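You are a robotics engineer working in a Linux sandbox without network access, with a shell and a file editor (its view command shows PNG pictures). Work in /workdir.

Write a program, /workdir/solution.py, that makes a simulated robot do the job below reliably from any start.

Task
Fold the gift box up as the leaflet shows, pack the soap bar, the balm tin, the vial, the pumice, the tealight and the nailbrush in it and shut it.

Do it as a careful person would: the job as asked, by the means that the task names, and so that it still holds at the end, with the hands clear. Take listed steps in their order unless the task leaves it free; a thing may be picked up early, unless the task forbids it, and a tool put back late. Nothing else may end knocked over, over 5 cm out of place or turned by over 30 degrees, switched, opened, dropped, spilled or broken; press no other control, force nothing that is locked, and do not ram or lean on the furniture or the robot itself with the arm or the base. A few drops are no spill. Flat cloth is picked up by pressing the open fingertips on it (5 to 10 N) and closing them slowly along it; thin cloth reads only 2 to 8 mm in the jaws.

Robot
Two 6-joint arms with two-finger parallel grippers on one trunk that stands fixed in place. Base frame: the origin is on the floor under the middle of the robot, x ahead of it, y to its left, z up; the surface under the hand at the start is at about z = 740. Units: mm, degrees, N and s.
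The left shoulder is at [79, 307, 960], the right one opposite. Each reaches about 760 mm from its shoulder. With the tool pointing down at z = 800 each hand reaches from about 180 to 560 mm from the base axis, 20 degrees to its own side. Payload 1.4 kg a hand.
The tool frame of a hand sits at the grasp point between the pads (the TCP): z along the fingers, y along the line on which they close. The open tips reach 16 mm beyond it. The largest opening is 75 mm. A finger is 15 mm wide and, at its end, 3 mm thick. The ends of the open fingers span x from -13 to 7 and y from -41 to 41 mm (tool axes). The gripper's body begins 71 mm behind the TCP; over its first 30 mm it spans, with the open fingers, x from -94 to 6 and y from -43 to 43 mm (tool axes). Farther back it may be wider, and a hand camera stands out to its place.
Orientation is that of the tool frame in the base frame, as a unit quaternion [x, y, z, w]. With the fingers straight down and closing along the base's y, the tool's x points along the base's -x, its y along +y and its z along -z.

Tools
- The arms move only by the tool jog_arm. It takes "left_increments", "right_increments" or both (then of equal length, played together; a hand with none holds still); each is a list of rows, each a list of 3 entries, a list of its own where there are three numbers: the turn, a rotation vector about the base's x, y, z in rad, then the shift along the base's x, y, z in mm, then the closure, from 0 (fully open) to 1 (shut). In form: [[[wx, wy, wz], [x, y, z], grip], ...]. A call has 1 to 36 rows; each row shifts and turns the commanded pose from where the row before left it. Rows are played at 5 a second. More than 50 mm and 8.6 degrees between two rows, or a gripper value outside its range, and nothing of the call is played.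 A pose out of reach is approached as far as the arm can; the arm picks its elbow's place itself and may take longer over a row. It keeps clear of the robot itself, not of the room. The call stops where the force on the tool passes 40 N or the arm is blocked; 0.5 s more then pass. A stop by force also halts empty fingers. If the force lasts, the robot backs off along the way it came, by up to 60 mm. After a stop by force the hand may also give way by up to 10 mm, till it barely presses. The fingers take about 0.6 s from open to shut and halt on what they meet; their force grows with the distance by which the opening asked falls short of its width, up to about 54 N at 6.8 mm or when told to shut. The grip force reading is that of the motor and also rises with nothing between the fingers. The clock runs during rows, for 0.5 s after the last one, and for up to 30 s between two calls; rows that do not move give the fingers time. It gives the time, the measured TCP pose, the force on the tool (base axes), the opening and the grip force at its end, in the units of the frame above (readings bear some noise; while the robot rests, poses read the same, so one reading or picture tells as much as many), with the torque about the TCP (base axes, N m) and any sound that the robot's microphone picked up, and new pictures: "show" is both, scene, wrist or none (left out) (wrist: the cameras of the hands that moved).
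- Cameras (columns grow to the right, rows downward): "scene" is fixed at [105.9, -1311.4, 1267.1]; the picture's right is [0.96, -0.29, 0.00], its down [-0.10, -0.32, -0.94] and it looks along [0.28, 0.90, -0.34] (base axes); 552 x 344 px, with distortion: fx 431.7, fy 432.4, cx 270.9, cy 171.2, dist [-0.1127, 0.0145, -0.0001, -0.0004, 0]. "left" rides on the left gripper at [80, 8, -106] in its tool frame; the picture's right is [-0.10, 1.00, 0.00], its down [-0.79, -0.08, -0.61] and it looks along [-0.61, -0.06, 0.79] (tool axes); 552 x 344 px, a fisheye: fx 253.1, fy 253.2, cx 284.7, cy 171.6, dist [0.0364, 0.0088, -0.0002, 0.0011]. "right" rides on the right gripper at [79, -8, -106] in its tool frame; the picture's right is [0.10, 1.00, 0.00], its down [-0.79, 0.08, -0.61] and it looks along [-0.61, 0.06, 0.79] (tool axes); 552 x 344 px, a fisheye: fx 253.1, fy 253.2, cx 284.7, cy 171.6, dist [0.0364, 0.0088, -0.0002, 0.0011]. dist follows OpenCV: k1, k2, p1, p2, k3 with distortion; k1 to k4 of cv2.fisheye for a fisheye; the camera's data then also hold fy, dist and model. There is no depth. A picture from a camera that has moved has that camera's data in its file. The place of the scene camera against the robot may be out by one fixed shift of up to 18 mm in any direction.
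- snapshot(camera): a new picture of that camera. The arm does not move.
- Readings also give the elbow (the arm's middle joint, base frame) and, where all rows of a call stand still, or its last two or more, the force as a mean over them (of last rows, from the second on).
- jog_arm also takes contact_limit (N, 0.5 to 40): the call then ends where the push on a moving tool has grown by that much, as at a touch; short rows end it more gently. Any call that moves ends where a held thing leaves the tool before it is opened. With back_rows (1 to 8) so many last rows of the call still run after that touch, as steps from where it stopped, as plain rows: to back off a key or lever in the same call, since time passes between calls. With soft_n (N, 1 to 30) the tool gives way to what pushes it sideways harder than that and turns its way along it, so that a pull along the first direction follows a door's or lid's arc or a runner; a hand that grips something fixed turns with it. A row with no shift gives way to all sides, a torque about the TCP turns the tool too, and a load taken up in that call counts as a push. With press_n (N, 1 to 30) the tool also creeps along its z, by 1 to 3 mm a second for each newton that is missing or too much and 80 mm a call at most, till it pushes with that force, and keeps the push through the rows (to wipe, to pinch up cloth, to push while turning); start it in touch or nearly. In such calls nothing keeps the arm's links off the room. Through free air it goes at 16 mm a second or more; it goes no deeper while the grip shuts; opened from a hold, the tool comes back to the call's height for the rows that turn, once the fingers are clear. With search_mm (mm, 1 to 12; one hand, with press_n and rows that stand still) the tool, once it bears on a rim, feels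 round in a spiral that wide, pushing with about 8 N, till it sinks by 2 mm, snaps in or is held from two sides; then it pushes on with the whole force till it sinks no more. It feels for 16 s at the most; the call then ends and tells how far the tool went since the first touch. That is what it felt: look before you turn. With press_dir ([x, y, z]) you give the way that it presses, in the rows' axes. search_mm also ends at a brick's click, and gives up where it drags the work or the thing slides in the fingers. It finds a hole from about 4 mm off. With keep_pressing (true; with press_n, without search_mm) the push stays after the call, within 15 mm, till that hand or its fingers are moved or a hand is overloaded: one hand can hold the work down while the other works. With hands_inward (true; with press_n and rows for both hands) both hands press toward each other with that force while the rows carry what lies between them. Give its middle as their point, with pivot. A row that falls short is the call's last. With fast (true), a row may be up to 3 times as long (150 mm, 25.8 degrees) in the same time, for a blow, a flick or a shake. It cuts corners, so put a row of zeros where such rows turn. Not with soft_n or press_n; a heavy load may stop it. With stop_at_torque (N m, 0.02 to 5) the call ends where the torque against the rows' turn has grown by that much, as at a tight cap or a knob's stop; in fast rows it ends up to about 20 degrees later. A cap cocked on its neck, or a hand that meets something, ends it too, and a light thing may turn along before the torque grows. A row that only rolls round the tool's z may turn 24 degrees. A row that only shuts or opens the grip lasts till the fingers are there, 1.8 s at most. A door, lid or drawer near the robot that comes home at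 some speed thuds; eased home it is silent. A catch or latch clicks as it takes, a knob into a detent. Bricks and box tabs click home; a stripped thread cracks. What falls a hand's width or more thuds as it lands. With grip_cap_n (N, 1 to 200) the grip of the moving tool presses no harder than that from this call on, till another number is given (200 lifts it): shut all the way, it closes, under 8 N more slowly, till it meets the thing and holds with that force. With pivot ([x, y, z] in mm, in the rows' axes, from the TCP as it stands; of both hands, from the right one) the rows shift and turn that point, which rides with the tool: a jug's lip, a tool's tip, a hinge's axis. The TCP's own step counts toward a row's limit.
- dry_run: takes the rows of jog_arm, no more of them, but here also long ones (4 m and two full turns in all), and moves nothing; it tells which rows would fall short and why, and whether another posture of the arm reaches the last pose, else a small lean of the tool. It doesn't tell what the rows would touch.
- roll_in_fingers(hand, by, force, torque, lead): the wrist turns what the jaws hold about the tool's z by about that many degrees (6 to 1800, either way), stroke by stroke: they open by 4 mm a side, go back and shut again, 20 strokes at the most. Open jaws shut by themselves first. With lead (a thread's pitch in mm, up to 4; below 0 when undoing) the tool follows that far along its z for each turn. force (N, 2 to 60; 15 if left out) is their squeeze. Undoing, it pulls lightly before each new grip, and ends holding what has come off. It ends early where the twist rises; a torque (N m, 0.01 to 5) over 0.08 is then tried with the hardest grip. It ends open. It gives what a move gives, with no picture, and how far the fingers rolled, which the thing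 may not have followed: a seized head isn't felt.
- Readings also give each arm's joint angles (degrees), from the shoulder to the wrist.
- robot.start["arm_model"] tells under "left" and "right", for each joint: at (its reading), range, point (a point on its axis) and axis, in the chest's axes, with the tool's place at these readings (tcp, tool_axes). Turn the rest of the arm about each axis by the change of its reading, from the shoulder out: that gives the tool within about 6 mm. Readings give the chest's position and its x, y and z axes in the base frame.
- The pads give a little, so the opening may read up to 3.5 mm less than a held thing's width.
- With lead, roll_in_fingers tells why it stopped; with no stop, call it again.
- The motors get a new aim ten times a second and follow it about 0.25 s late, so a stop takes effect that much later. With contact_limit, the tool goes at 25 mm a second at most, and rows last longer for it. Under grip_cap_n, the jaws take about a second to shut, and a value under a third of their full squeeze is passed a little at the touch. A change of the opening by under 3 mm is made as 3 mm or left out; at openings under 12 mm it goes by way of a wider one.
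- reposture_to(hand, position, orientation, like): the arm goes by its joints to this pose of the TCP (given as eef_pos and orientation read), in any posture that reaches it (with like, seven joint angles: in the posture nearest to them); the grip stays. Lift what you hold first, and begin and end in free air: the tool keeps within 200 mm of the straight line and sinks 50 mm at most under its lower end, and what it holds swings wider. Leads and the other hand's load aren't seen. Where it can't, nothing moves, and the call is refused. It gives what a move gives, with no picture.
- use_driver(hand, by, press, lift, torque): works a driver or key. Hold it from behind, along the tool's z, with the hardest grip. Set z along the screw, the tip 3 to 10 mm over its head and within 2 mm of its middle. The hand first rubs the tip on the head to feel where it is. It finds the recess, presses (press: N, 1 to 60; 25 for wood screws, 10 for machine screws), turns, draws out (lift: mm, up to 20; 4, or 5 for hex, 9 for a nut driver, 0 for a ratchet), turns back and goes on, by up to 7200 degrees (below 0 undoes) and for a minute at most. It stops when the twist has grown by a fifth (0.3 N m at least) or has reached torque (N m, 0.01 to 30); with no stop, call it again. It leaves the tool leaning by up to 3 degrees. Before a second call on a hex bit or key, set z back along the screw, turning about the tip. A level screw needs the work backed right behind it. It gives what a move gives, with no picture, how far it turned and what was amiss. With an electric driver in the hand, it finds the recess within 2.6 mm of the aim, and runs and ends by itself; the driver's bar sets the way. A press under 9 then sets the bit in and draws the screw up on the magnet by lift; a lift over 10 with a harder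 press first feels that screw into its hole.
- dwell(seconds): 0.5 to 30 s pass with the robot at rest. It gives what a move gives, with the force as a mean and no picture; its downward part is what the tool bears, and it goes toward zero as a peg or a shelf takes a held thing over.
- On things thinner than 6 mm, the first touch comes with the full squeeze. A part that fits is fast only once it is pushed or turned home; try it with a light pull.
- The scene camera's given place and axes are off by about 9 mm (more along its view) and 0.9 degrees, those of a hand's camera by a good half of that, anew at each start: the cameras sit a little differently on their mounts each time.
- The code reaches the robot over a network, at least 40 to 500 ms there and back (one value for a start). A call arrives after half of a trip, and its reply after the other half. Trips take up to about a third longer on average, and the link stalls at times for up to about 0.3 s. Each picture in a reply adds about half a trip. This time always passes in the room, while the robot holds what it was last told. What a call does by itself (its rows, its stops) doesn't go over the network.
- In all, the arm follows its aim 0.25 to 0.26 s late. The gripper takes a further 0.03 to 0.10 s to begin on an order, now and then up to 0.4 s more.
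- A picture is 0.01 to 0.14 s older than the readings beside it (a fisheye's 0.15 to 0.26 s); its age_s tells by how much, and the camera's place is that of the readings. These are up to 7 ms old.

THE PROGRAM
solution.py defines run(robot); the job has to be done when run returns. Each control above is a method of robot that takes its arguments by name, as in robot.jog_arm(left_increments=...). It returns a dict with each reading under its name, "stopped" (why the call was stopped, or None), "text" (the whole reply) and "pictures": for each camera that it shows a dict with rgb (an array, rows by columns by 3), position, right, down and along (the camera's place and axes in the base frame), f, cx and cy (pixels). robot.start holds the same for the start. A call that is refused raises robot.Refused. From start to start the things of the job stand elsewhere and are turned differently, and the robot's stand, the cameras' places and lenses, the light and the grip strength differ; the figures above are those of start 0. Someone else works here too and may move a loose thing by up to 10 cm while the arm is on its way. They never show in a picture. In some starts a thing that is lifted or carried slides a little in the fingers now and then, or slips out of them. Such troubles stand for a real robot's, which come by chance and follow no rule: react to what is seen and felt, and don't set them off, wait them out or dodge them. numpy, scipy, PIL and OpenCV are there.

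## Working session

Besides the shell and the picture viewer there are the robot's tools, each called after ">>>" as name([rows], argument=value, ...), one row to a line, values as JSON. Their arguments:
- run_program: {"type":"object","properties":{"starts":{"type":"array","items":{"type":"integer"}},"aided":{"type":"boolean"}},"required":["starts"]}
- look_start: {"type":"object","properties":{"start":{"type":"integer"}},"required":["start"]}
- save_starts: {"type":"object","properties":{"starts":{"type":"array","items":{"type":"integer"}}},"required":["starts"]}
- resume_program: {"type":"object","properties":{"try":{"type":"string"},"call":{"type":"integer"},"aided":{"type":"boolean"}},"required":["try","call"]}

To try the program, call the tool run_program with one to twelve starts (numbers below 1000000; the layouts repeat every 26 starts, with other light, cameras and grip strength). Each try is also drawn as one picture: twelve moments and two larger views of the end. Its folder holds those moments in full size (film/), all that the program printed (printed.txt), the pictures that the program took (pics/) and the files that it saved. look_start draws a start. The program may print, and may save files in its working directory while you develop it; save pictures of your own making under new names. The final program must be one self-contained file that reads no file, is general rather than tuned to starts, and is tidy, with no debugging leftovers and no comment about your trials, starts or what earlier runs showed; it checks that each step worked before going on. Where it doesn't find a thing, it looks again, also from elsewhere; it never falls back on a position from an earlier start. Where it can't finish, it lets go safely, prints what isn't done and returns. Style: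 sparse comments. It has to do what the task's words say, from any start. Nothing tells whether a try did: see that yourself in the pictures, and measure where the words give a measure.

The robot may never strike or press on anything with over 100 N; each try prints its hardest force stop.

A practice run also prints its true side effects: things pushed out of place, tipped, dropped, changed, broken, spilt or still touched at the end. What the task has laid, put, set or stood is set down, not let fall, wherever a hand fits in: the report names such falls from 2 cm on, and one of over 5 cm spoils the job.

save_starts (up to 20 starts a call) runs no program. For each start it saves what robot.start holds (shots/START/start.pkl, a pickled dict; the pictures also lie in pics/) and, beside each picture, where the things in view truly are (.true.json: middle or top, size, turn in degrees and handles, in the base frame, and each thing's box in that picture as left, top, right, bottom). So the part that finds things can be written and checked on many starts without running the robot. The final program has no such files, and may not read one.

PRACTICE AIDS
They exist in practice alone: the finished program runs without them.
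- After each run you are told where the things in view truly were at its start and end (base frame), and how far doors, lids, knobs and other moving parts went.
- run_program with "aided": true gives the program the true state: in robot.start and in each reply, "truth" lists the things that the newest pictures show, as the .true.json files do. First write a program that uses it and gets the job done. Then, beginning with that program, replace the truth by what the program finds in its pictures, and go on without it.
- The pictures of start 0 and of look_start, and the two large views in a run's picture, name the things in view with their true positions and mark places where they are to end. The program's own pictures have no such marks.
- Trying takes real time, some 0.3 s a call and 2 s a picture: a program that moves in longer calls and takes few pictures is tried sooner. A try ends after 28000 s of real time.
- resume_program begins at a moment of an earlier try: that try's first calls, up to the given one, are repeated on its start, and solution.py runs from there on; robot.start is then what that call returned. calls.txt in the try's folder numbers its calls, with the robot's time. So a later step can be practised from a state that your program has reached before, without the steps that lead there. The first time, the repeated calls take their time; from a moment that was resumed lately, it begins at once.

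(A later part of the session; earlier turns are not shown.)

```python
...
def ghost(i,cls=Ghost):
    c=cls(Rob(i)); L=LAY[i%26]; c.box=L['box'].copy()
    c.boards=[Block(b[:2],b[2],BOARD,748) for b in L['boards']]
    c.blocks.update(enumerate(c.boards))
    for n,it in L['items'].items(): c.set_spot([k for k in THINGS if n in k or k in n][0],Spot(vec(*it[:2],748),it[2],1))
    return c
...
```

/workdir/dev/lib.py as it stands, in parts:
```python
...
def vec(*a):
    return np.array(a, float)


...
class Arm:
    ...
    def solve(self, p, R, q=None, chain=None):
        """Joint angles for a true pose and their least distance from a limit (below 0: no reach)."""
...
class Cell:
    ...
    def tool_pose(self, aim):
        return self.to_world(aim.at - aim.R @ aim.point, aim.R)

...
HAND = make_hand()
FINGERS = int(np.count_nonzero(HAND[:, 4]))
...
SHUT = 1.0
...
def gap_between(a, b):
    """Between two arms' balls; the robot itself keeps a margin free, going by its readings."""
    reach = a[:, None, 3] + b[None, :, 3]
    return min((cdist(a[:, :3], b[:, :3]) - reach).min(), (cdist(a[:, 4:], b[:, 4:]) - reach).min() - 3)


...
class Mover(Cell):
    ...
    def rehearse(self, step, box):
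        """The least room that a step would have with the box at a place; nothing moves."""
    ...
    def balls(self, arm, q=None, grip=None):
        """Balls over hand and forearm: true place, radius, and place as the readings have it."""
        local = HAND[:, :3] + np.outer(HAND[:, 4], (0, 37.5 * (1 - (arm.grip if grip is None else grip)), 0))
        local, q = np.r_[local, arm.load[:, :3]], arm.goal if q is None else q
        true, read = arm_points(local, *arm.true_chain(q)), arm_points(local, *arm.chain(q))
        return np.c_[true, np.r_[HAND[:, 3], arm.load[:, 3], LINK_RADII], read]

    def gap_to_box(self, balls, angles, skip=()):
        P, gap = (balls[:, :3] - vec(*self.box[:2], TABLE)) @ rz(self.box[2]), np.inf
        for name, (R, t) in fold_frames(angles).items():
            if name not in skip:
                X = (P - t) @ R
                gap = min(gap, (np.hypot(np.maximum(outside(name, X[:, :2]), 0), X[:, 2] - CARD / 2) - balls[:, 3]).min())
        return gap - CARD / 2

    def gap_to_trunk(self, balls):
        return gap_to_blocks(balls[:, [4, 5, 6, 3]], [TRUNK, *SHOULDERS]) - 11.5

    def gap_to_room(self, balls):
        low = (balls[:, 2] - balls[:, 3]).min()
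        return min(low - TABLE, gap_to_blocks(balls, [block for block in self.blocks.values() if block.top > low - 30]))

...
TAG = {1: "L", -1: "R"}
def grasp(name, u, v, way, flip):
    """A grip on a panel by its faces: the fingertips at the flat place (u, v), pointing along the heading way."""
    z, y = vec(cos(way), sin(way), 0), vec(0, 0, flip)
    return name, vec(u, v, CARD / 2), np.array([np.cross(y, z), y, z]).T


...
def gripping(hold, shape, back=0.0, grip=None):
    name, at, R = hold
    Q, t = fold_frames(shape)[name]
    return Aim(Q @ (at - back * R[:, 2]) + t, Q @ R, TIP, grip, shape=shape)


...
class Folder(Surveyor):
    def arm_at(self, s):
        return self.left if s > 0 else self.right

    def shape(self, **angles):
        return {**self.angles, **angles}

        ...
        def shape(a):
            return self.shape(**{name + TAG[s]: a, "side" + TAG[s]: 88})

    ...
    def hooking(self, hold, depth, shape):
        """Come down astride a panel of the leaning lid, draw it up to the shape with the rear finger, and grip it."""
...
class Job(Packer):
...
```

```bash
cd /workdir; cat src/g_look.py src/i_pack.py src/j_job.py src/z_run.py
```

```text
# ---------------------------------------------------------------- looking

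# The table as a grid of cells: rows along x, columns along y.
CELL = 4.0
GRID = np.stack(np.meshgrid(np.arange(0, 1000, CELL), np.arange(-760, 760, CELL), indexing="ij"), -1)
# A hand picture with the joint angles that it was taken at.
Shot = namedtuple("Shot", "arm q pic")
# Views of the blank in postures like those of the work: target u and v, distance, yaw, pitch and sideways lean.
BLANK_VIEWS = ((60, 0, 340, -70, 0, 0), (-110, -30, 220, -105, 0, 0), (0, 60, 220, -35, 0, 35),
               (200, 0, 240, 0, 30, 0), (170, 60, 240, 0, 15, 30), (0, 60, 220, 105, 0, 0))


def from_above(pic, camera, xy, z):
    """A picture's colours at places on a level plane, and which of them it shows from steeply enough."""
    d = np.concatenate([xy, np.full(xy.shape[:-1] + (1,), z)], -1) - camera[0]
    uv = pic.pixels(d @ camera[1])
    rgb = cv2.remap(cv2.GaussianBlur(pic.rgb, (0, 0), 0.7), *uv.astype(np.float32).transpose(2, 0, 1), cv2.INTER_LINEAR)
    return rgb, pic.holds(uv) & (uv[..., 1] < 245) & (unit(d)[..., 2] < -0.42)


def stamp(outlines, yaw, size):
    """Outlines turned by yaw and drawn as grid cells round the middle of a square."""
    mask = np.zeros((2 * size + 1,) * 2, np.uint8)
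    for outline in outlines:
        cv2.fillPoly(mask, [np.rint(16 * ((outline @ rz(yaw)[:2, :2].T)[:, ::-1] / CELL + size)).astype(np.int32)], 1, shift=4)
    return mask


def best_match(votes, outlines, yaws):
    """Where outlines lie on cells that vote for them, with a rim of cells against: (share of agreement, place and yaw)."""
    size, found = int(max(np.linalg.norm(o, axis=1).max() for o in outlines) / CELL) + 8, []
    for yaw in yaws:
        mask = stamp(outlines, yaw, size)
        kernel = 2.0 * mask - cv2.dilate(mask, np.ones((13, 13)))
        score = cv2.filter2D(votes.astype(np.float32), -1, kernel, borderType=cv2.BORDER_CONSTANT) / np.abs(kernel).sum()
        found.append((score.max(), vec(*GRID[np.unravel_index(score.argmax(), score.shape)], yaw)))
    return max(found, key=lambda f: f[0])


class Looker(Mover):
    """Finds things with the hands' cameras."""

    def __init__(self, robot):
        super().__init__(robot)
        self.shots = []
        self.balance = {hand: white_balance(robot.start["pictures"][hand]) for hand in HANDS}

    def photograph(self, arm, goal=None):
        if goal is not None:
            self.travel(arm, goal, 0.0, rest=2)
        pic = develop(self.robot.snapshot(camera=arm.name)["pictures"][arm.name], self.balance[arm.name])
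        self.shots.append(Shot(arm, arm.q - BACKLASH * arm.trend, pic))
        return pic

    def votes(self, judge, z=TABLE):
        """The mean over the pictures of what judge says of each cell's colour; 0 is no opinion."""
        total, count = 0.0, 1e-6
        for arm, q, pic in self.shots:
            rgb, shown = from_above(pic, arm.camera(q=q), GRID, z)
            vote = judge(rgb, pic) * shown
            total, count = total + vote, count + np.abs(vote)
        return total / count

    def view_aim(self, arm, target, far, yaw, pitch, lean=0.0):
        """An aim from which the hand's camera has a point of the box frame in the clear part of its picture."""
        out = heading(self.to_world(target)[0] - arm.points[0]) - self.box[2]
        R = rz(out) @ ry(-pitch) @ rx(-arm.side * lean) @ rz(yaw) @ DOWN
        return Aim(target - far * R @ arm.mount[1] @ unit(vec(0, -0.3, 1)), R, arm.mount[0], 0.0)

    def view(self, arm, target, far, yaw, pitch, lean=0, shun=()):
        """The possible view that is nearest to the one asked for, and its yaw."""
        def aims(far, yaw, pitch, lean):
            aim = self.view_aim(arm, target, far, yaw, pitch, lean)
            if any(abs(yaw - y) < 40 for y in shun) or aim.at[2] - target[2] < 0.55 * far:
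                return []
            fingers = self.fingers(aim)
            return [aim] if min(self.gap_to_box(fingers, self.angles), self.gap_to_room(fingers)) > 25 else []

        other = self.other(arm)
        views = by_cost((far + vec(-40, 0, 60), far, 0.3), (range(-105, 106, 35), yaw, 0.4), (range(-15, 46, 15), pitch, 1),
                        (np.unique([0, lean / 2, lean]), lean, 1.2))
        view = self.choose(arm, views, aims, enough=20, avoid=self.balls(other) if other.exit else None)
        return aims(*view)[0], view[1]

    def find_box(self):
        """Look over the table till the box is seen."""
        self.shots, frames = [], fold_frames(self.angles)
        outlines = [(flat @ frames[name][0].T + frames[name][1])[:, :2] for name, flat in BORDERS.items()]
        for inward, lift, pitch in ((38, 10, 0), (15, 0, 10), (55, 0, 20)):
            for arm in self.arms.values():
                self.learn_mount(arm, self.photograph(arm, vec(inward, lift, 85, 95 - lift - pitch, 90, 0)))
                self.photograph(arm, vec(inward - 45, lift, 85, 90 - lift - pitch, 90, 0))
            votes = self.votes(lambda rgb, pic: is_card(rgb) - 1.0 * is_ground(rgb))
            share, box = best_match(votes, outlines, range(-90, 91, 5))
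            if share > 0.45:
                self.box = box
                self.forget_box(12, 3)
                return
        raise Trouble("the box is not to be seen")

    def calibrate(self):
        """Learn each arm's errors from views of the flat blank."""
        for arm in self.arms.values():
            s, good, bad = arm.side, 0, 0
            for u, v, far, yaw, pitch, lean in BLANK_VIEWS * 2:
                pic = self.photograph(arm, self.view(arm, vec(u, s * v, 0), far, s * yaw, pitch, lean)[0])
                self.learn_mount(arm, pic)
                good, bad = (good + 1, 0) if self.see_box(arm, pic) else (good, bad + 1)
                self.saw(arm, pic, {})
                if good == len(BLANK_VIEWS):
                    break
                if bad == 2:
                    self.find_box()
            else:
                raise Trouble(f"the {arm.name} hand's camera does not make out the flat box")

    def look(self, arm, target, loose, far=330, mm=10, deg=4):
        """Find the box's place and its loose creases (name: spread), from another side if need be."""
        if not self.other(arm).exit:
            self.park(self.other(arm))
        tried = []
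        for attempt in range(5):
            if attempt == 3:
                self.find_box()
                self.park(self.other(arm))
                tried, mm, deg = [], 20, 6
            before = self.box, self.angles, self.cover.copy()
            aim, yaw = self.view(arm, target, far, -35 * arm.side, 0, shun=tried)
            pic = self.photograph(arm, aim)
            tried.append(yaw)
            self.glimpse_box(arm, pic, loose, mm, deg)
            fit = self.see_box(arm, pic, {name: 4 for name in loose})
            self.saw(arm, pic, loose)
            if fit:
                return fit
            self.box, self.angles, self.cover = before
        raise Trouble("the box does not look as it should")

    def saw(self, *a):
        pass


# ---------------------------------------------------------------- packing

# The things go in two behind each other, in three files across the box.
FILES = {56: ("vial", "balm tin"), 0: ("soap bar", "pumice"), -56: ("nailbrush", "tealight")}
LOAD = vec(*[(x, 0, 8, 20) for x in (-16, 0, 16)])


def around(thing, at, heading, lean, tilt, width):
    """The fingers either side of a thing that rests at a place, their slanted edge facing the heading."""
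    R = rz(heading) @ ry(-lean) @ rx(tilt) @ DOWN
    deep = 2 + 7 * cos(lean) + 7.5 * abs(sin(lean)) + thing.wide / 2 * abs(sin(tilt))
    return Aim(at, R, TIP - (0, 0, 7) - deep * R[2], closure(min(75, width)))


def raised(aim, mm, **changes):
    return aim._replace(at=aim.at + mm * UP, **changes)


class Packer(Folder):
    def __init__(self, robot):
        super().__init__(robot)
        self.packed = {}

    def slots(self, name):
        """The free places for a thing in the box."""
        v, pair = next((v, pair) for v, pair in FILES.items() if name in pair)
        long, mate = THINGS[name].long, pair[1 - pair.index(name)]
        gap = (134 - long - THINGS[mate].long) / 3
        rows = [vec(-64 + gap + long / 2, v, CARD), vec(70 - gap - long / 2, v, CARD)]
        if mate in self.packed:
            return [max(rows, key=lambda slot: abs(slot[0] - self.packed[mate][0]))]
        return rows[::-1]

    def finger_room(self, aim, name):
        fingers = self.fingers(aim)
        others = [block for key, block in self.blocks.items() if key != name and block.top > BOARD_TOP]
        return min(gap_to_blocks(fingers, others), self.gap_to_box(fingers, self.angles, ("floor",)))

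    def plan_carry(self, arm, name, goals, ways):
        """Aims to take a thing across (way 0) or along (90) and to set it down at a goal (place, headings), with the room they have."""
        thing, spot = THINGS[name], self.spots[name]
        at, turn = self.to_box(spot.at)[0], spot.turn - self.box[2]
        headings = [turn + way + flip for way in ways for flip in (0, 180)] if thing.long > thing.wide else range(-150, 181, 30)
        best = 2, None, None

        def room(aim, lift):
            return min(self.finger_room(aim, name) + 4, self.rate(arm, [aim, raised(aim, lift)], least=2)[0])

        for lean, tilt in by_cost(((0, 10, 20, 30, 40), 14, 1), ((-8, 0, 8), 0, 3)):
            takes = [around(thing, at, h, lean, tilt, 24 + (thing.wide if abs(sin(h - turn)) < 0.5 else thing.long)) for h in headings]
            take_room, take = max(((min(16, room(aim, 80)), aim) for aim in takes), key=lambda r: r[0])
            if take_room <= best[0]:
                continue
            width = 75 * (1 - take.grip) - 16
            for change in (0, -8, 8):
                puts = [around(thing, place, h, lean + change, tilt, width)._replace(point=take.point) for place, turns in goals for h in turns]
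                put_room, put = max(((min(12, room(aim, 85)), aim) for aim in puts), key=lambda r: r[0])
                best = max(best, (min(take_room, put_room) - abs(change) / 4, take, put), key=lambda b: b[0])
            if best[0] >= 8:
                break
        return best

    def carry(self, arm, name, take, put):
        thing, width = THINGS[name], 75 * (1 - put.grip) - 8
        self.travel(arm, raised(take, 70), rest=2)
        before = self.spots[name]
        if name not in self.spot_things(arm, self.photograph(arm), before.at, 60):
            return
        shift = rz(-self.box[2]) @ (self.spots[name].at - before.at)
        if np.linalg.norm(shift) > 15 or thing.long > thing.wide and abs(wrap(self.spots[name].turn - before.turn, 180)) > 10:
            return
        take = take._replace(at=take.at + shift)
        self.move(arm, [raised(take, 28)], 14, rest=1)
        self.settle(arm)
        self.move(arm, [take], 6, rest=1)
        self.tell("around " + name, arm, take.point)
        self.move(arm, [take._replace(grip=SHUT)], rest=6, grip_cap_n=14)
        self.tell("gripped", arm, take.point)
        self.expect(arm, width - 7, width + 4, "the " + name)
        del self.blocks[name]
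        try:
            self.move(arm, [raised(take, 80, grip=SHUT)], 12)
            arm.load = LOAD
            self.travel(arm, raised(put, 85, grip=SHUT))
            arm.load = LOAD[:0]
            self.expect(arm, width - 7, width + 4, "the " + name)
            self.move(arm, [raised(put, 30, grip=SHUT)], 10, rest=1)
            self.settle(arm)
            self.insist(arm, [put._replace(grip=SHUT, push=-1.5 * UP)], 5, rest=2)
            self.tell("down", arm, take.point)
        finally:
            p, R = arm.pose()
            self.spots[name] = before._replace(at=vec(*(p + R @ take.point)[:2], TABLE))
        self.move(arm, [put], rest=3, grip_cap_n=200)
        self.move(arm, [raised(put, 28)], 6)
        self.move(arm, [raised(put, 85)], 16)

    def lies_well(self, name):
        """Whether a thing is in the tray and leaves room for the flap and the wings."""
        thing, spot = THINGS[name], self.spots[name]
        at, R = self.to_box(spot.at, rz(spot.turn))
        half = np.abs(R[:2, :2]) @ (thing.long, thing.wide) / 2 if thing.long > thing.wide else thing.wide / 2
        return (at[:2] - half > (-63, -95)).all() and (at[:2] + half < (76, 95)).all()

    def look_in_box(self, arm):
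        self.look(arm, vec(15, 0, 15), {"back": 6, "lid": 6}, 270)
        return self.spot_things(arm, self.shots[-1].pic, self.to_world(np.zeros(3))[0], 100)

    def pack(self, name):
        spot = self.spots[name]
        arm = self.nearest_arm(spot.at)
        self.park(self.other(arm))
        if name not in self.look_for_things(arm, spot.at, 230, 120)[0]:
            self.search([name], spot.at)
            return
        round_one = THINGS[name].long == THINGS[name].wide
        room, take, put = self.plan_carry(arm, name, [(slot, (0, -25, 25) if round_one else (0,)) for slot in self.slots(name)], (0,))
        inside = take is not None
        if not inside:
            near = [vec(*(board.at + rz(board.turn)[:2, 0] * k), BOARD_TOP) for board in self.boards for k in (-80, -40, 0, 40, 80)]
            near = [p for p in near if all(np.linalg.norm(p - s.at) > 70 for s in self.spots.values())]
            near = sorted(near, key=lambda p: np.linalg.norm(p[:2] - (400, 280 * arm.side)))[:2]
            goals = [(self.to_box(p)[0], heading(p - arm.points[0]) - self.box[2] + vec(0, -30, 30)) for p in near]
            room, take, put = self.plan_carry(arm, name, goals, (0, 90)) if goals else (0, None, None)
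        self.note(arm, (room, put and put.at, None))
        self.need(arm, room)
        self.carry(arm, name, take, put)
        if inside and self.in_tray(self.spots[name].at) and name in self.look_in_box(arm) and self.lies_well(name):
            self.packed[name] = put.at


# ---------------------------------------------------------------- the job


class Job(Packer):
    def repeat(self, act, done, look=None, tries=4):
        """Act and look till the step is done."""
        trouble = Trouble("it did not come out as it should")
        for _ in range(tries):
            try:
                act()
                failed = False
            except Trouble as error:
                trouble, failed = error, True
                self.tell("TROUBLE " + str(error))
                self.back_off()
            if look:
                look()
            if done(failed):
                return
        raise trouble

    def near_first(self):
        return (1, -1) if self.box[1] > 0 else (-1, 1)

    def look_at_tray(self, arm=None, **loose):
        arm = arm or self.arm_at(self.near_first()[0])
        self.look(arm, vec(0, 0, 15), {"sideL": 6, "sideR": 6, **loose} if self.angles["front"] < 70 else loose, 300)

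    def look_at_lid(self, arm=None, **loose):
        self.look(arm or self.arm_at(self.near_first()[0]), vec(70, 0, 50), {"back": 8, "lid": 8, **loose}, 310)

    def where_room(self, x, steps, look, enough=7, slack=25):
        step, moved = self.make_room(x, steps, enough, slack)
        if moved:
            look()
        step(self)

    def with_either(self, method):
        return [lambda job, s=s: method(job, job.arm_at(s)) for s in self.near_first()]

    def raise_sides(self):
        self.look(self.right, vec(0, 0, 0), {}, 300)
        for s in (-1, 1):
            name = "side" + TAG[s]
            self.repeat(partial(self.fold_side, s), lambda failed: self.angles[name] > 78,
                        lambda: (self.leave(self.left, self.right), self.look(self.arm_at(s), vec(0, s * 30, 0), {name: 45}, 300)))

    def fold_ears(self):
        def fold(job, s, e):
            job.hold_still(job.arm_at(-s))
            job.fold_ear(s, e, *((154, 94) if e > 0 else (148, 85)))

        for e, x in ((1, 350), (-1, 380)):
            for s in (-1, 1):
                self.repeat(partial(self.where_room, x, [partial(fold, s=s, e=e)], self.look_at_tray, 2, 15), lambda failed: not failed,
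                            partial(self.look_at_tray, self.arm_at(s)))

    def hold_still(self, arm):
        if not arm.exit:
            self.hold_sides([arm], by_cost(((0,), 0, 0), ((-25, -10, 5), -10, 1)))

    def bend_front(self):
        self.repeat(partial(self.where_room, 385, [partial(Job.tilt, e=-1)], self.look_at_tray, 7, 10), lambda failed: self.angles["front"] > 16,
                    partial(self.look_at_tray, front=15))

    def fold_front(self):
        self.repeat(partial(self.where_room, 385, self.with_either(Job.roll_front), partial(self.look_at_tray, front=5)), lambda failed: not failed,
                    lambda: (self.leave(self.left, self.right), self.look_at_tray(front=25)))

    def lock_front(self):
        self.repeat(lambda: self.press_top(self.arm_at(self.near_first()[0])), lambda failed: self.clicks, self.look_at_tray, 3)

    def bend_back(self):
        self.repeat(partial(self.where_room, 360, [partial(Job.tilt, e=1)], self.look_at_tray, 7, 40), lambda failed: self.angles["back"] > 9,
                    partial(self.look_at_lid, back=12, lid=3))

    def raise_back(self):
        self.repeat(partial(self.where_room, 340, self.with_either(Job.raise_lid), self.look_at_lid, 6, 10),
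                    lambda failed: self.angles["back"] + self.angles["lid"] > 42, partial(self.look_at_lid, back=20))

    def fold_wings(self):
        for s in (-1, 1):
            name = "wing" + TAG[s]
            self.repeat(partial(self.where_room, 340, [partial(Job.fold_wing, s=s)], self.look_at_lid, 5), lambda failed: self.angles[name] > 70,
                        partial(self.look_at_lid, self.arm_at(s), **{name: 25}))

    def fold_flap(self):
        self.repeat(partial(self.where_room, 340, self.with_either(Job.bend_flap), self.look_at_lid), lambda failed: not failed,
                    lambda: (self.leave(self.left, self.right), self.look_at_lid(flap=20)))

    def pack_all(self):
        for name in sorted(THINGS, key=lambda n: (self.spots[n].at[1] > 0, self.spots[n].at[0])):
            self.repeat(partial(self.pack, name), lambda failed: name in self.packed, tries=7)

    def shut(self):
        self.repeat(partial(self.where_room, 340, self.with_either(Job.shut_lid), self.look_at_lid, 4),
                    lambda failed: self.angles["back"] + self.angles["lid"] > 174, partial(self.look_at_lid, back=20, lid=40))

    def stand_clear(self):
        for arm in self.arms.values():
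            try:
                self.park(arm)
            except Trouble:
                self.back_off()


STEPS = {
    "find the box and the things": Job.survey, "fold up the sides": Job.raise_sides, "fold in the ears": Job.fold_ears,
    "fold up the front wall": Job.bend_front, "roll the wall over the ears": Job.fold_front, "click its tabs home": Job.lock_front,
    "bend the back wall": Job.bend_back, "raise the lid": Job.raise_back, "fold the wings": Job.fold_wings, "fold the flap": Job.fold_flap,
    "pack the things": Job.pack_all, "shut the lid": Job.shut,
}


def run(robot):
    job, left = Job(robot), list(STEPS)
    try:
        for step in STEPS.values():
            step(job)
            left.pop(0)
    except (Trouble, robot.Refused) as trouble:
        print(f"Not done: {', '.join(left)} ({trouble})")
        job.back_off()
    job.stand_clear()
```

```bash
cd /workdir; cat dev/devtools.py dev/ghost.py dev/build.py; cat src/g_survey.py
```

```text
import pickle, os, time, traceback
np.set_printoptions(precision=1, suppress=True, linewidth=170)
LOG = None
def log(*a):
    global LOG
    if LOG is None: LOG = open('log.txt', 'w')
    print(*a, file=LOG, flush=True)

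def truth_of(reply):
    return {t['name'].replace('gift box ', ''): t for t in reply.get('truth', [])}

TN = {'front wall':'front','wall top':'top','inner wall':'inner','back wall':'back','lid':'lid','lid flap':'flap','left side':'sideL','right side':'sideR',
      'left front ear':'fearL','right front ear':'fearR','left back ear':'bearL','right back ear':'bearR','left lid wing':'wingL','right lid wing':'wingR'}

def true_angles(reply):
    return {TN[n]: t['now'] for n, t in truth_of(reply).items() if n in TN}

def true_box(reply):
    b = truth_of(reply).get('gift box')
    return vec(*b['centre'][:2], wrap(b['yaw'] + 90)) if b else None

def fmt(x, n=0): return ','.join(f'{c:.{n}f}' for c in x)

def tell(cell, tag, *arms, pt=TIP):
    r = cell.reply; b = truth_of(r).get('gift box')
    s = f"{tag} t{r.get('time',0):.0f} c{cell.robot.n}"
    for a in arms:
        p, R = cell.to_box(*a.pose()); g, Rg = cell.to_box(*a.true_chain(a.goal)[:2])
        k = pt if a is arms[-1] else TIP
        s += f" {a.name[0]} tip[{fmt(p+R@k)}] lag[{fmt(p+R@k-g-Rg@k)}] P[{fmt(rz(-cell.box[2])@a.pushing(k), 1)}] w{a.width:.1f}"
    if b and (np.abs(true_box(r) - cell.__dict__.get('told_box', 0)).max() > 0.5 or b['tilt']):
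        cell.told_box = true_box(r); s += f" box[{fmt(true_box(r), 1)}]" + (f" z{b['centre'][2]} tilt{b['tilt']}" if b['tilt'] else '')
    old = cell.__dict__.setdefault('told', {})
    new = {n: v for n, v in true_angles(r).items() if abs(v - old.get(n, 0)) > 1.4}; old.update(new)
    s += ' ' + ' '.join(f'{n}={v:.0f}' for n, v in new.items())
    log(s)

def overlay(pic, eye, axes, angles, found=None, S=2):
    im = cv2.resize(np.clip(pic.rgb[:, :, ::-1], 0, 255).astype(np.uint8), None, fx=S, fy=S, interpolation=cv2.INTER_CUBIC)
    fr = fold_frames(angles); P = rim_points(fr, RIM)[0]
    d = np.linalg.norm(P - eye, axis=1); vis = hits(fr, eye, unit(P - eye)).min(0) > d - 4
    X = (P - eye) @ axes
    for u, v in pic.pixels(X)[vis & (X[:, 2] > 5)]: cv2.circle(im, (int((u + .5) * S), int((v + .5) * S)), 1, (0, 140, 0), -1)
    for u, v in ([] if found is None else found): cv2.circle(im, (int((u + .5) * S), int((v + .5) * S)), 1, (0, 0, 255), -1)
    return im

class Spy:
    def __init__(s, robot, n=0): s.robot = robot; s.start = robot.start; s.Refused = robot.Refused; s.n = n
    def __getattr__(s, k):
        f = getattr(s.robot, k)
        def g(**kw):
            s.n += 1; r = f(**kw)
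            odd = [l for l in r.get('text', '').split('\n') if l and not l.startswith(('time', 'left_', 'right_', 'chest', 'truth', 'pictures', 'picture', 'left joints allow', 'stops so far', 'right joints allow', 'taken'))]
            if 'out of reach' in r.get('text', ''): log('   joints', r['left_joint angles'], r['right_joint angles'], r['left_grip_width'], r['right_grip_width'])
            if odd: log('   >>', s.n, ' | '.join(odd)[:220])
            return r
        return g

def freeze(o):
    if isinstance(o, Arm): return ('__arm', o.name)
    if isinstance(o, Picture): return ('__pic', {**o.__dict__, 'rgb': o.rgb.astype(np.float16)})
    if isinstance(o, tuple) and hasattr(o, '_fields'): return ('__nt', type(o).__name__, [freeze(x) for x in o])
    if isinstance(o, (list, tuple)): return type(o)(freeze(x) for x in o)
    if isinstance(o, dict): return {k: freeze(v) for k, v in o.items()}
    return o

def thaw(o, arms):
    if isinstance(o, tuple) and len(o) and isinstance(o[0], str):
        if o[0] == '__arm': return arms[o[1]]
        if o[0] == '__nt': return globals()[o[1]](*[thaw(x, arms) for x in o[2]])
        if o[0] == '__pic':
            p = Picture.__new__(Picture); p.__dict__.update(o[1]); p.rgb = p.rgb.astype(np.float32); return p
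    if isinstance(o, (list, tuple)): return type(o)(thaw(x, arms) for x in o)
    if isinstance(o, dict): return {k: thaw(v, arms) for k, v in o.items()}
    return o

def dump(cell, name):
    d = {k: v for k, v in cell.__dict__.items() if k not in ('robot', 'shots', 'last_fit') and not callable(v)}
    d['reply'] = {k: v for k, v in cell.reply.items() if k != 'pictures'}
    pickle.dump((freeze(d), {h: freeze(a.__dict__) for h, a in cell.arms.items()}, cell.robot.n), open(f'{name}.state', 'wb'))
    log('CHECKPOINT', name, 'call', cell.robot.n)

def restore(robot, path, cls):
    d, ad, n = pickle.load(open(path, 'rb')); cell = cls.__new__(cls)
    arms = {h: Arm.__new__(Arm) for h in ad}
    for h, a in ad.items(): arms[h].__dict__.update(thaw(a, arms))
    cell.__dict__.update(thaw(d, arms)); cell.shots = []; cell.blocks['trunk'] = TRUNK
    cell.robot = Spy(robot, n) if robot else None
    if robot is not None: cell.reply = robot.start
    return cell

class Dev(Job):
    def tell(self, tag, arm=None, pt=TIP):
        if self.robot is None: return
        tell(self, tag, *([arm] if arm else []), pt=pt)
        if tag.startswith('TROUBLE'): print(f"  c{self.robot.n}", tag[:150])
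    def note(self, arm, b):
        if self.robot: log(' plan', arm.name, *[None if o is None else np.round(o).astype(int).tolist() for o in b[1:]], f'{b[0]:.0f}')
    def saw(self, arm, pic, loose):
        f = self.last_fit; n = self.robot.n
        tb = true_box(self.reply); ta = true_angles(self.reply)
        log(' saw', n, arm.name, fmt(self.box), '' if tb is None else 'd' + fmt(self.box - tb, 1), f and f"n{f['count']} {f['share']:.2f}",
            ' '.join(f"{n}={self.angles[n]:.0f}±{f['spread'][n] if f else 0:.1f}" + (f"({ta[n]:.0f})" if n in ta else '') for n in loose))
        cv2.imwrite(f'saw{n:04d}.jpg', overlay(pic, *self.to_box(*arm.camera()), self.angles, f and f['found'], 1))
        pickle.dump((self.to_box(*arm.camera()), self.angles, ta), open(f'saw{n:04d}.pkl', 'wb'))
    def spotted(self, arm, pic, found, seen):
        T = truth_of(self.reply); n = self.robot.n
        log(' spotted', n, arm.name, ' '.join(f"{k[:4]}[{fmt(s.at)} {s.turn:.0f} {s.score:.2f}]" + (f"d{fmt(s.at[:2] - T[k]['centre'][:2])}" if k in T and 'centre' in T[k] else '') for k, s in found.items() if k in seen),
            '| not', ' '.join(f'{k[:4]}{s.score:.2f}' for k, s in found.items() if k not in seen))
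        im = np.clip(pic.rgb[:, :, ::-1], 0, 255).astype(np.uint8).copy(); eye, axes = arm.camera()
        for k in seen:
            s, t = found[k], THINGS[k]
            P = np.c_[corners(vec(t.long, t.wide) / 2) @ rz(s.turn)[:2, :2].T + s.at[:2], np.full(4, s.at[2] + t.mark)]
            cv2.polylines(im, [np.rint(pic.pixels((P - eye) @ axes)).astype(np.int32)], True, (0, 0, 255))
        cv2.imwrite(f'saw{n:04d}s.jpg', im)

def run(robot):
    src = globals().get('FROM')
    if src: c = restore(robot, src, Dev); first = int(os.path.basename(src)[:2]) + 1
    else: c = Dev(Spy(robot)); first = 0
    if 'before' in globals(): before(c)
    names = list(STEPS); out = []
    try:
        for k in range(first, globals().get('UPTO', len(names))):
            t = time.process_time(); log('=====', k, names[k])
            STEPS[names[k]](c); dump(c, f'{k:02d}')
            log('cpu', round(time.process_time() - t), 'angles', ' '.join(f'{n}={v:.0f}' for n, v in c.angles.items()))
            out.append(f"{k}:c{c.robot.n}t{c.reply['time']:.0f}")
        if 'after' in globals(): after(c)
    except Exception as e:
        print('FAILED at', k, repr(e)[:200]); log(traceback.format_exc())
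        if not isinstance(e, (Trouble, robot.Refused)): print(traceback.format_exc()[-400:])
        c.back_off()
    c.stand_clear()
    print(' '.join(out))
import sys,pickle,time,traceback; sys.path.insert(0,'/workdir/dev')
import numpy as np
from lib import *
import lib
np.set_printoptions(precision=0,suppress=True,linewidth=170)
LAY=pickle.load(open('/workdir/dev/layouts.pkl','rb'))
class Rob:
    def __init__(s,i): s.start=pickle.load(open(f'/workdir/shots/{i}/start.pkl','rb'))
class Ghost(Job):
    rows=0; notes=[]; pics=0; verbose=False
    def play(self,tracks,rest=0,show=None,**o):
        n=max(len(t) for t in tracks.values())+rest; self.rows+=n+2.5
        for arm,t in tracks.items():
            if t: arm.goal,arm.grip,arm.bias=t[-1]; arm.q=arm.goal.copy(); arm.width=75*(1-arm.grip)
        return {'stopped':None}
    def photograph(self,arm,goal=None):
        if goal is not None: self.travel(arm,goal,0.0,rest=2)
        self.pics+=1; self.shots=[Shot(arm,arm.q,None)]
    def glimpse_box(self,*a): pass
    def see_box(self,*a): return dict(ok=1)
    def expect(self,*a): pass
    def wait(self,s): self.rows+=5*s
    def press_top(self,arm): super().press_top(arm); self.clicks+=1
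    def carry(self,arm,name,take,put):
        super().carry(arm,name,take,put)
        d=heading(put.R[:,0])-heading(take.R[:,0]); s=self.spots[name]
        self.set_spot(name,Spot(self.to_world(put.at)[0],s.turn+d,1))
    def spot_things(self,arm,pic,middle,reach):
        return [n for n,s in self.spots.items() if np.abs(s.at-middle)[:2].max()<reach]
    def slide_box(self,way):
        self.notes=self.notes+[f"slide{way[-1]}"]; super().slide_box(way)
    def tell(self,tag,*a):
        if self.robot and tag.startswith('TROUBLE'): self.notes=self.notes+['!'+tag[8:50]]
        if self.robot and self.verbose and tag.startswith('reh'): print(tag)
    def note(self,arm,b):
        if self.robot: self.notes=self.notes+[f"{arm.name[0]}{b[0]:.0f}"]
def ghost(i,cls=Ghost):
    c=cls(Rob(i)); L=LAY[i%26]; c.box=L['box'].copy()
    c.boards=[Block(b[:2],b[2],BOARD,748) for b in L['boards']]
    c.blocks.update(enumerate(c.boards))
    for n,it in L['items'].items(): c.set_spot([k for k in THINGS if n in k or k in n][0],Spot(vec(*it[:2],748),it[2],1))
    return c
def survey(starts=range(26),first=1,last=99,cls=Ghost):
    for i in starts:
        c=ghost(i,cls); t=time.time(); b0=c.box.copy(); res='ok'
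        try:
            for k,(n,f) in enumerate(STEPS.items()):
                if first<=k<=last: c.notes=c.notes+[f'|{k}']; t1=time.time(); f(c); c.notes=c.notes+[f'({time.time()-t1:.0f}s)']*(time.time()-t1>20)
        except Trouble as e: res='FAIL '+str(e)
        print(i,b0,res,f'{c.rows/5:.0f}s p{c.pics} cpu{time.time()-t:.0f}',' '.join(c.notes).replace('.','').replace('  ',' '),flush=True)
if __name__=='__main__': survey([int(a) for a in sys.argv[1:]])
import sys,glob
parts=sorted(glob.glob('/workdir/src/[a-y]_*.py'))
s=''.join(open(p).read() for p in parts)
open('/workdir/dev/lib.py','w').write(s)
if len(sys.argv)>1: s+='\n\n'+open('/workdir/dev/devtools.py').read()+'\n\n'+open(sys.argv[1]).read()
else: s+=open('/workdir/src/z_run.py').read()
open('/workdir/solution.py','w').write(s)


# ---------------------------------------------------------------- the things to pack

COLOURS = dict(cream=(240, 240, 225), green=(122, 167, 128), orange=(235, 175, 100), yellow=(226, 198, 120), label=(240, 216, 213),
               white=(255, 255, 255), grey=(202, 200, 191), lilac=(242, 212, 254), bristle=(125, 118, 102), wood=(208, 179, 132))
# Sizes, the height of its pattern, the least match that counts, and the pattern's parts: colour, place, length, width (0: a disc).
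Thing = namedtuple("Thing", "long wide high mark least parts")
THINGS = {
    "soap bar": Thing(55, 36, 19, 19, 0.3, (("cream", 0, 55, 36), ("green", 0, 24, 36))),
    "balm tin": Thing(41, 41, 18, 18, 0.28, (("orange", 0, 37, 0),)),
    "vial": Thing(61, 30, 18, 17, 0.27, (("yellow", 5, 41, 24), ("label", 6, 29, 16), ("white", -24, 12, 14))),
    "pumice": Thing(56, 36, 19, 12, 0.5, (("grey", 0, 56, 37), ("grey", 0, 20, 37))),
    "tealight": Thing(38, 38, 16, 15, 0.45, (("lilac", 0, 38, 0),)),
    "nailbrush": Thing(62, 28, 19, 15, 0.4, (("bristle", 0, 56, 22),)),
}
BOARD, BOARD_TOP = vec(130, 60), TABLE + 8
# Where a thing lies (x, y and the height that it rests on), its heading, and how well its pattern matched.
Spot = namedtuple("Spot", "at turn score")


def likeness(rgb, colour, white=255):
    """How much each colour is like a named one, from 0 to 1, in a picture that clips at white."""
    seen, known = np.minimum(rgb, white), np.minimum(COLOURS[colour], white)
    (red, blue), (red0, blue0) = tints(seen), tints(known)
    light = np.log((seen.mean(-1) + 1) / known.mean())
    return np.exp(-((red - red0) ** 2 + (blue - blue0) ** 2) / (2 * 0.065 ** 2) - light ** 2 / (2 * 0.25 ** 2)).astype(np.float32)


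def square(middle, reach, cell):
    steps = np.arange(-round(reach / cell), round(reach / cell) + 1) * cell
    return np.stack(np.meshgrid(steps, steps, indexing="ij"), -1) + middle


@lru_cache(maxsize=None)
def pattern(name, yaw, cell):
    """For each part of a thing a kernel that asks for its colour there and for none of it round about."""
    along, across = np.moveaxis(square(0, 42, cell) @ rz(yaw)[:2, :2], -1, 0)
    painted, zones = {}, []
    for colour, at, long, wide in THINGS[name].parts:
        out = np.maximum(np.abs(along - at) - long / 2, np.abs(across) - wide / 2) if wide else np.hypot(along - at, across) - long / 2
        inside = np.clip(0.5 - out / cell, 0, 1)
        painted = {c: mask * (1 - inside) for c, mask in painted.items()}
        painted[colour] = painted.get(colour, 0) + inside
        zones.append((colour, inside, np.clip(0.5 - (out - 6) / cell, 0, 1)))
    masks = [(colour, inside * painted[colour], near * (1 - painted[colour])) for colour, inside, near in zones]
    return [(colour, (part / part.sum() - rim / rim.sum()).astype(np.float32)) for colour, part, rim in masks]


def match_thing(name, pic, camera, middle, reach, cell, yaws):
    thing, best = THINGS[name], Spot(middle, 0, 0)
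    rgb, shown = from_above(pic, camera, square(middle[:2], reach + 42, cell), middle[2] + thing.mark)
    like = {part[0]: likeness(rgb, part[0], pic.white) * shown for part in thing.parts}
    for yaw in yaws if thing.long > thing.wide else (0,):
        parts = [cv2.matchTemplate(like[colour], kernel, cv2.TM_CCORR) for colour, kernel in pattern(name, int(yaw), cell)]
        score = np.maximum(parts, 0).prod(0) ** (1 / len(parts))
        if score.max() > best.score:
            place = square(middle[:2], reach, cell)[np.unravel_index(score.argmax(), score.shape)]
            best = Spot(vec(*place, middle[2]), yaw, score.max())
    return best


def spot_thing(name, pic, camera, middle, reach):
    """The best match for a thing within reach of a place, lying at that place's height."""
    rough = match_thing(name, pic, camera, middle, reach, 2, range(0, 360, 12))
    return match_thing(name, pic, camera, rough.at, 4, 1, rough.turn + np.arange(-12, 13, 2))


def corners(half):
    return half * vec((1, 1), (-1, 1), (-1, -1), (1, -1))


class Surveyor(Looker):
    """Knows where the boards, the things on them and whatever else is on the table lie."""

    def __init__(self, robot):
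        super().__init__(robot)
        self.boards, self.spots = [], {}

    def find_boards(self):
        wood = self.votes(lambda rgb, pic: (likeness(rgb, "wood", pic.white) > 0.2) - 1.0 * is_table(rgb), BOARD_TOP)
        self.boards = []
        for _ in range(2):
            share, at = best_match(wood, [corners(BOARD)], range(0, 180, 2))
            if share > 0.35:
                self.boards.append(Block(at[:2], at[2], BOARD, BOARD_TOP))
                wood[beyond(self.boards[-1], GRID) < 0] = -1

    def find_clutter(self):
        """Blocks round all that stands on the table besides the blank, the boards and the things."""
        votes = self.votes(lambda rgb, pic: is_table(rgb) - 0.02 * (is_ground(rgb) | is_card(rgb)))
        parts = ndimage.label(ndimage.binary_opening(votes > 0, iterations=2))[0]
        table = np.argwhere(parts == np.bincount(parts[parts > 0]).argmax())
        top = cv2.fillConvexPoly(np.zeros(votes.shape, np.uint8), cv2.convexHull(table[:, ::-1].astype(np.int32)), 1)
        flat = (GRID - self.box[:2]) @ rz(self.box[2])[:2, :2]
        known = [outside(name, flat) for name in PANELS] + [beyond(block, GRID) for block in self.boards]
        known += [np.linalg.norm(GRID - spot.at[:2], axis=-1) - 35 for spot in self.spots.values()]
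        parts, count = ndimage.label(ndimage.binary_opening((votes < 0) & (top > 0) & (np.min(known, 0) > 10), iterations=3))
        blocks = []
        for k in range(1, count + 1):
            at, size, angle = cv2.minAreaRect(GRID[parts == k].astype(np.float32))
            half = vec(*size) / 2 + 4
            blocks += [Block(vec(*at), angle, half, TABLE + 45), Block(vec(*at), angle, np.maximum(half - 25, 0), TABLE + min(120, 2 * min(half)))]
        return blocks

    def in_tray(self, at, margin=0):
        return (np.abs(self.to_box(at)[0][:2] - (2, 0)) < vec(72, 103) - margin).all()

    def spot_things(self, arm, pic, middle, reach):
        """Note the things that a picture shows near a place, and name them."""
        camera, found = arm.camera(), {}
        for name, thing in THINGS.items():
            spot = spot_thing(name, pic, camera, vec(*middle[:2], TABLE + 5), reach)
            around = square(spot.at[:2], 44, 4)
            rgb = from_above(pic, camera, around, BOARD_TOP)[0][np.linalg.norm(around - spot.at[:2], axis=-1) > 36]
            wood = (likeness(rgb, "wood", pic.white) > 0.2).mean() > 0.3
            height = TABLE + CARD if self.in_tray(spot.at) else BOARD_TOP if wood else TABLE
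            found[name] = spot_thing(name, pic, camera, vec(*spot.at[:2], height), 8)
        seen = []
        for name in sorted(found, key=lambda n: -found[n].score / THINGS[n].least):
            spot, thing = found[name], THINGS[name]
            if spot.score > thing.least and all(np.linalg.norm(spot.at - found[n].at) > 25 for n in seen):
                seen.append(name)
                self.set_spot(name, spot)
        self.spotted(arm, pic, found, seen)
        return seen

    def spotted(self, *a):
        pass

    def set_spot(self, name, spot):
        thing, self.spots[name] = THINGS[name], spot
        self.blocks[name] = Block(spot.at[:2], spot.turn, vec(thing.long, thing.wide) / 2, spot.at[2] + thing.high)

    def nearest_arm(self, at):
        return self.left if at[1] > self.box[1] / 2 else self.right

    def look_for_things(self, arm, place, far, reach, shun=()):
        if self.in_tray(place, -60):
            self.park(self.other(arm))
        aim, yaw = self.view(arm, self.to_box(vec(*place[:2], BOARD_TOP + 10))[0], far, 0, 0, shun=shun)
        return self.spot_things(arm, self.photograph(arm, aim), place, reach), yaw

    def search(self, names, near):
        """Look for things near a place first, then over the box, then all over the table, with either camera."""
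        places = sorted((vec(x, y, TABLE) for x in (300, 450, 600) for y in range(-525, 526, 150)), key=lambda p: np.linalg.norm(p[:2] - near[:2]))
        looks = [(self.nearest_arm(p), p) for p in [near, *places[:4], self.to_world(np.zeros(3))[0], *places[4:]]]
        looks.insert(3, (self.other(looks[0][0]), near))
        for arm, place in looks:
            try:
                names = set(names) - set(self.look_for_things(arm, place, 290, 150)[0])
            except Trouble:
                continue
            if not names:
                return
        raise Trouble("not to be found: " + ", ".join(sorted(names)))

    def survey(self):
        self.blocks["unknown"] = Block(WORK[:2], 0, vec(900, 900), TABLE + 30)
        self.find_box()
        self.calibrate()
        self.find_boards()
        for board in self.boards:
            self.look_for_things(self.nearest_arm(board.at), vec(*board.at, TABLE), 290, 130)
        missing = [name for name in THINGS if name not in self.spots]
        if missing:
            bare = min(self.boards or [TRUNK], key=lambda b: sum(beyond(b, spot.at[:2]) < 0 for spot in self.spots.values()))
            self.search(missing, vec(*bare.at, TABLE))
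        del self.blocks["unknown"]
        self.blocks.update(enumerate(self.boards + self.find_clutter()))
```

```bash
cd /workdir; grep -h ">>" runs/051_start*/log.txt | grep -v "heard" | cut -c1-260 | head -20; sed -n '/===== 1/,/===== 2/p' runs/051_start1/log.txt | cut -c1-200 | head -40
```

```text
   >> 129 right hand out of reach, approached as far as the arm can: row 2 (row 2: the arm would meet the robot's body; short by 8.0 mm and 0.0 degrees)
   >> 142 right hand out of reach, approached as far as the arm can: row 1 (row 1: the arm would meet the robot's body; short by 6.0 mm and 0.0 degrees)
   >> 154 right hand out of reach, approached as far as the arm can: row 1 (row 1: the arm would meet the robot's body; short by 5.0 mm and 0.0 degrees)
   >> 166 right hand out of reach, approached as far as the arm can: row 1 (row 1: the arm would meet the robot's body; short by 4.0 mm and 0.0 degrees)
   >> 66 stops so far: 1 | stopped in row 13 (left hand): the arm was blocked (hand on something outside); the commanded pose is now the measured one
   >> 67 stops so far: 1
   >> 68 stops so far: 1
   >> 69 stops so far: 1
   >> 70 stops so far: 1
   >> 71 stops so far: 1
   >> 72 stops so far: 1
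   >> 73 stops so far: 1
   >> 74 stops so far: 1
   >> 76 stops so far: 1
   >> 77 stops so far: 1
   >> 78 stops so far: 1
   >> 79 stops so far: 1
   >> 80 stops so far: 1
   >> 81 stops so far: 1
   >> 82 stops so far: 2 | stopped in row 13 (left hand): the arm was blocked (hand on something outside); the commanded pose is now the measured one
===== 1 fold up the sides
 saw 40 right 367,-57,-7 d5.0,-0.9,0.3 n178 1.07 
 plan right [-5] [0, 28, 0, -15, 30] 10
squeezed t90 c47 r tip[-3,-149,1] lag[-3,6,1] P[0.5,14.5,-3.0] w51.2 box[362.0,-56.0,-7.0] 
pried t94 c48 r tip[-4,-139,31] lag[-4,6,-0] P[0.4,15.2,-4.2] w51.2 sideR=37
under t98 c50 r tip[-2,-161,3] lag[-2,1,1] P[-0.0,-0.1,0.1] w49.9 sideR=15
up t101 c51 r tip[0,-127,36] lag[0,-4,3] P[0.2,5.3,-1.2] w50.4 sideR=60
over t110 c53 r tip[5,-44,28] lag[-0,2,9] P[1.2,4.3,-13.8] w49.9 box[363.0,-56.0,-7.0] sideR=150 bearR=-43 fearR=-43
 saw 59 right 367,-57,-7 d4.3,-0.6,0.4 n258 0.94 sideR=94±1.6(87)
 plan left [-5] [0, -45, 0, -15, 20] 12
squeezed t138 c66 l tip[-3,151,1] lag[-3,-5,1] P[0.3,-14.8,-2.9] w51.2 sideR=87 fearR=-18 bearR=-18
pried t143 c67 l tip[-3,141,30] lag[-3,-4,-1] P[-0.0,-15.3,-3.6] w51.2 sideL=35
under t147 c69 l tip[-0,163,1] lag[-0,1,-0] P[-0.1,-0.3,0.0] w50.2 sideL=13
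up t150 c70 l tip[-1,131,34] lag[-1,7,1] P[0.2,-5.6,-0.5] w50.4 sideL=58
over t158 c72 l tip[4,48,28] lag[-2,3,9] P[1.2,-4.9,-12.5] w50.2 sideL=147 bearL=-28 fearL=-28
 saw 78 left 369,-54,-7 d6.3,1.7,0.4 n209 0.69 sideL=85±0.4(86)
CHECKPOINT 01 call 78
cpu 3 angles front=0 top=0 inner=0 back=0 lid=0 flap=0 sideL=85 fearL=0 bearL=0 wingL=0 sideR=94 fearR=0 bearR=0 wingR=0
===== 2 fold in the ears
```

```bash
cd /workdir; python dev/build.py dev/e0.py; (OMP_NUM_THREADS=1 timeout 550 python dev/ghost.py 1 5 9 13 > tmp/gA.txt 2>&1 &) ; OMP_NUM_THREADS=1 timeout 550 python dev/ghost.py 3 7 17 24 > tmp/gB.txt 2>&1; sleep 5; cat tmp/gA.txt tmp/gB.txt
```

```text
1 [362. -56.  -7.] FAIL there is no place on the table where the hands have room 456s p18 cpu61 |1 r11 l10 |2 l12 r150 r12 l144 l153 l12 r145 r12 l146 |3 slide[390 -40 -5] l12 l12 |4 l16 |5 |6 l12 |7 slide[340 -10 -5] l12 r18 l4 |8 !there is no place on the table where the h !there is no place on the table where the h !there is no place on the table where the h !there is no place on the table where the h
5 [379. -36. -32.] FAIL there is no place on the table where the hands have room 452s p19 cpu51 |1 r11 l13 |2 slide[350  0  0] l12 l12 r150 r12 l150 slide[380  0  0] l12 l12 r146 r12 l146 |3 l12 |4 r15 |5 |6 l12 |7 slide[340 -30  0] l12 l18 r4 |8 !there is no place on the table where the h !there is no place on the table where the h !there is no place on the table where the h !there is no place on the table where the h
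9 [ 317. -169.   -9.] FAIL there is no place on the table where the hands have room 478s p19 cpu67 |1 r10 l10 |2 slide[350 -70 -10] l12 l12 r154 r12 l144 l153 slide[390 -50 -10] l12 l12 r147 r12 l146 |3 l12 |4 l16 |5 |6 l12 |7 slide[335 -40  5] l12 l9 r4 |8 !there is no place on the table where the h !there is no place on the table where the h !there is no place on the table where the h !there is no place on the table where the h
13 [460.  27.  29.] FAIL there is no place on the table where the hands have room 451s p19 cpu64 |1 r11 l11 |2 slide[350  0  0] l12 l12 r150 r12 l150 slide[380  0  0] l12 l12 r146 r12 l146 |3 l12 |4 r15 |5 |6 l12 |7 slide[340 -30  0] l12 l18 r5 |8 !there is no place on the table where the h !there is no place on the table where the h !there is no place on the table where the h !there is no place on the table where the h
3 [342.  39.  22.] FAIL there is no place on the table where the hands have room 452s p19 cpu62 |1 r10 l10 |2 slide[350  0  0] l12 l12 r150 r12 l150 slide[380  0  0] l12 l12 r146 r12 l146 |3 l12 |4 r15 |5 |6 l12 |7 slide[340 30  0] l12 r17 l4 |8 !there is no place on the table where the h !there is no place on the table where the h !there is no place on the table where the h !there is no place on the table where the h
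7 [330.  44. -22.] FAIL there is no place on the table where the hands have room 452s p19 cpu52 |1 r11 l11 |2 slide[350  0  0] l12 l12 r150 r12 l150 slide[380  0  0] l12 l12 r146 r12 l146 |3 l12 |4 r15 |5 |6 l12 |7 slide[340 -30  0] l12 l18 r5 |8 !there is no place on the table where the h !there is no place on the table where the h !there is no place on the table where the h !there is no place on the table where the h
17 [390.  77.   4.] FAIL there is no place on the table where the hands have room 448s p19 cpu55 |1 r11 l10 |2 slide[350  0  0] l12 l12 r150 r12 l150 slide[380  0  0] l12 l12 r146 r12 l146 |3 l12 |4 r15 |5 |6 l12 |7 slide[340 -30  0] l12 l18 r5 |8 !there is no place on the table where the h !there is no place on the table where the h !there is no place on the table where the h !there is no place on the table where the h
24 [ 333. -167.  -13.] FAIL there is no place on the table where the hands have room 452s p19 cpu81 |1 r11 l10 |2 slide[350 -40 -5] l12 l12 r150 r12 l150 slide[380 -50  0] l12 l12 r146 r12 l147 |3 l12 |4 r15 |5 |6 l12 |7 slide[340 -50  5] l12 l5 r4 (23s) |8 !there is no place on the table where the h !there is no place on the table where the h !there is no place on the table where the h !there is no place on the table where the h
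```

```bash
cd /workdir; cat > dev/w1.py <<'E'
import sys; sys.path.insert(0,'/workdir/dev')
from ghost import *
def parts(c,arm,aims,avoid=None,shapes=None):
    q=None; grip=arm.grip; out=[]
    for aim in aims:
        q,free=arm.solve(*c.tool_pose(aim),q); grip=grip if aim.grip is None else aim.grip
        b=c.balls(arm,q,grip)
        g=[c.gap_to_box(b[FINGERS:],s) for s in [aim.shape or c.angles]+(shapes or [])]
        out.append([2.5*free,c.gap_to_room(b[FINGERS:]),2+c.gap_to_trunk(b[9:]),c.gap_to_room(b[:FINGERS][HAND[:FINGERS,2]<-20]),min(g), gap_between(b[9:],avoid) if avoid is not None else 99])
    return np.array(out)
def ready(i=5,box=(340,0,0)):
    c=ghost(i); c.box=vec(*box); c.angles.update(front=90,top=90,inner=90,sideL=90,sideR=90,fearL=90,fearR=90,bearL=90,bearR=90,back=44,lid=12)
    return c
if __name__=='__main__':
    c=ready()
    for s in (-1,1):
        arm=c.arm_at(s); name='wing'+TAG[s]
        for tilt in (32,40,48):
          for lid in (10,20,30):
            shapes=[c.shape(**{name:a},back=80,lid=lid) for a in np.linspace(0,146,9)]
            hold=grasp(name,234,s*130,180+s*tilt,-s)
            aims=c.hooking(hold,18,shapes[0])+[gripping(hold,sh,grip=SHUT) for sh in shapes[1:]]
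            P=parts(c,arm,aims)
            print(s,tilt,lid,P.min(0),P.argmin(0))
    print(c.rehearse(partial(Job.fold_wing,s=-1),c.box))
E
OMP_NUM_THREADS=1 python dev/w1.py
```

```text
-1 32 10 [ 34. 177. 124. 151.   1.  99.] [15  1 12  1 15  0]
-1 32 20 [ 35. 171.  81. 140.   1.  99.] [15  1 12  1 15  0]
-1 32 30 [ 17. 140.  38. 129.   1.  99.] [15 12 12  1 15  0]
-1 40 10 [ 26. 155. 103. 148.   2.  99.] [15  1 12  1 15  0]
-1 40 20 [ 19. 150.  61. 137.   2.  99.] [15  1 12  1 15  0]
-1 40 30 [ -5.  33.  24. 125.   2.  99.] [15 12 12  1 15  0]
-1 48 10 [ 15. 133.  84. 144.   2.  99.] [15  1 12  1 15  0]
-1 48 20 [ -2.  55.  46. 133.   2.  99.] [15 12 12  1 15  0]
-1 48 30 [-34.  32.  22. 122.   2.  99.] [15 12 10  1 15  0]
1 32 10 [ 35. 177. 124. 151.   1.  99.] [15  1 12  1 15  0]
1 32 20 [ 35. 171.  81. 140.   1.  99.] [15  1 12  1 15  0]
1 32 30 [ 17. 140.  38. 129.   1.  99.] [15 12 12  1 15  0]
1 40 10 [ 26. 155. 103. 148.   2.  99.] [15  1 12  1 15  0]
1 40 20 [ 18. 150.  61. 137.   2.  99.] [15  1 12  1 15  0]
1 40 30 [ -5.  33.  24. 125.   2.  99.] [15 12 12  1 15  0]
1 48 10 [ 15. 133.  84. 144.   2.  99.] [15  1 12  1 15  0]
1 48 20 [ -2.  55.  46. 133.   2.  99.] [15 12 12  1 15  0]
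1 48 30 [-34.  32.  22. 122.   2.  99.] [15 12 10  1 15  0]
-inf
```

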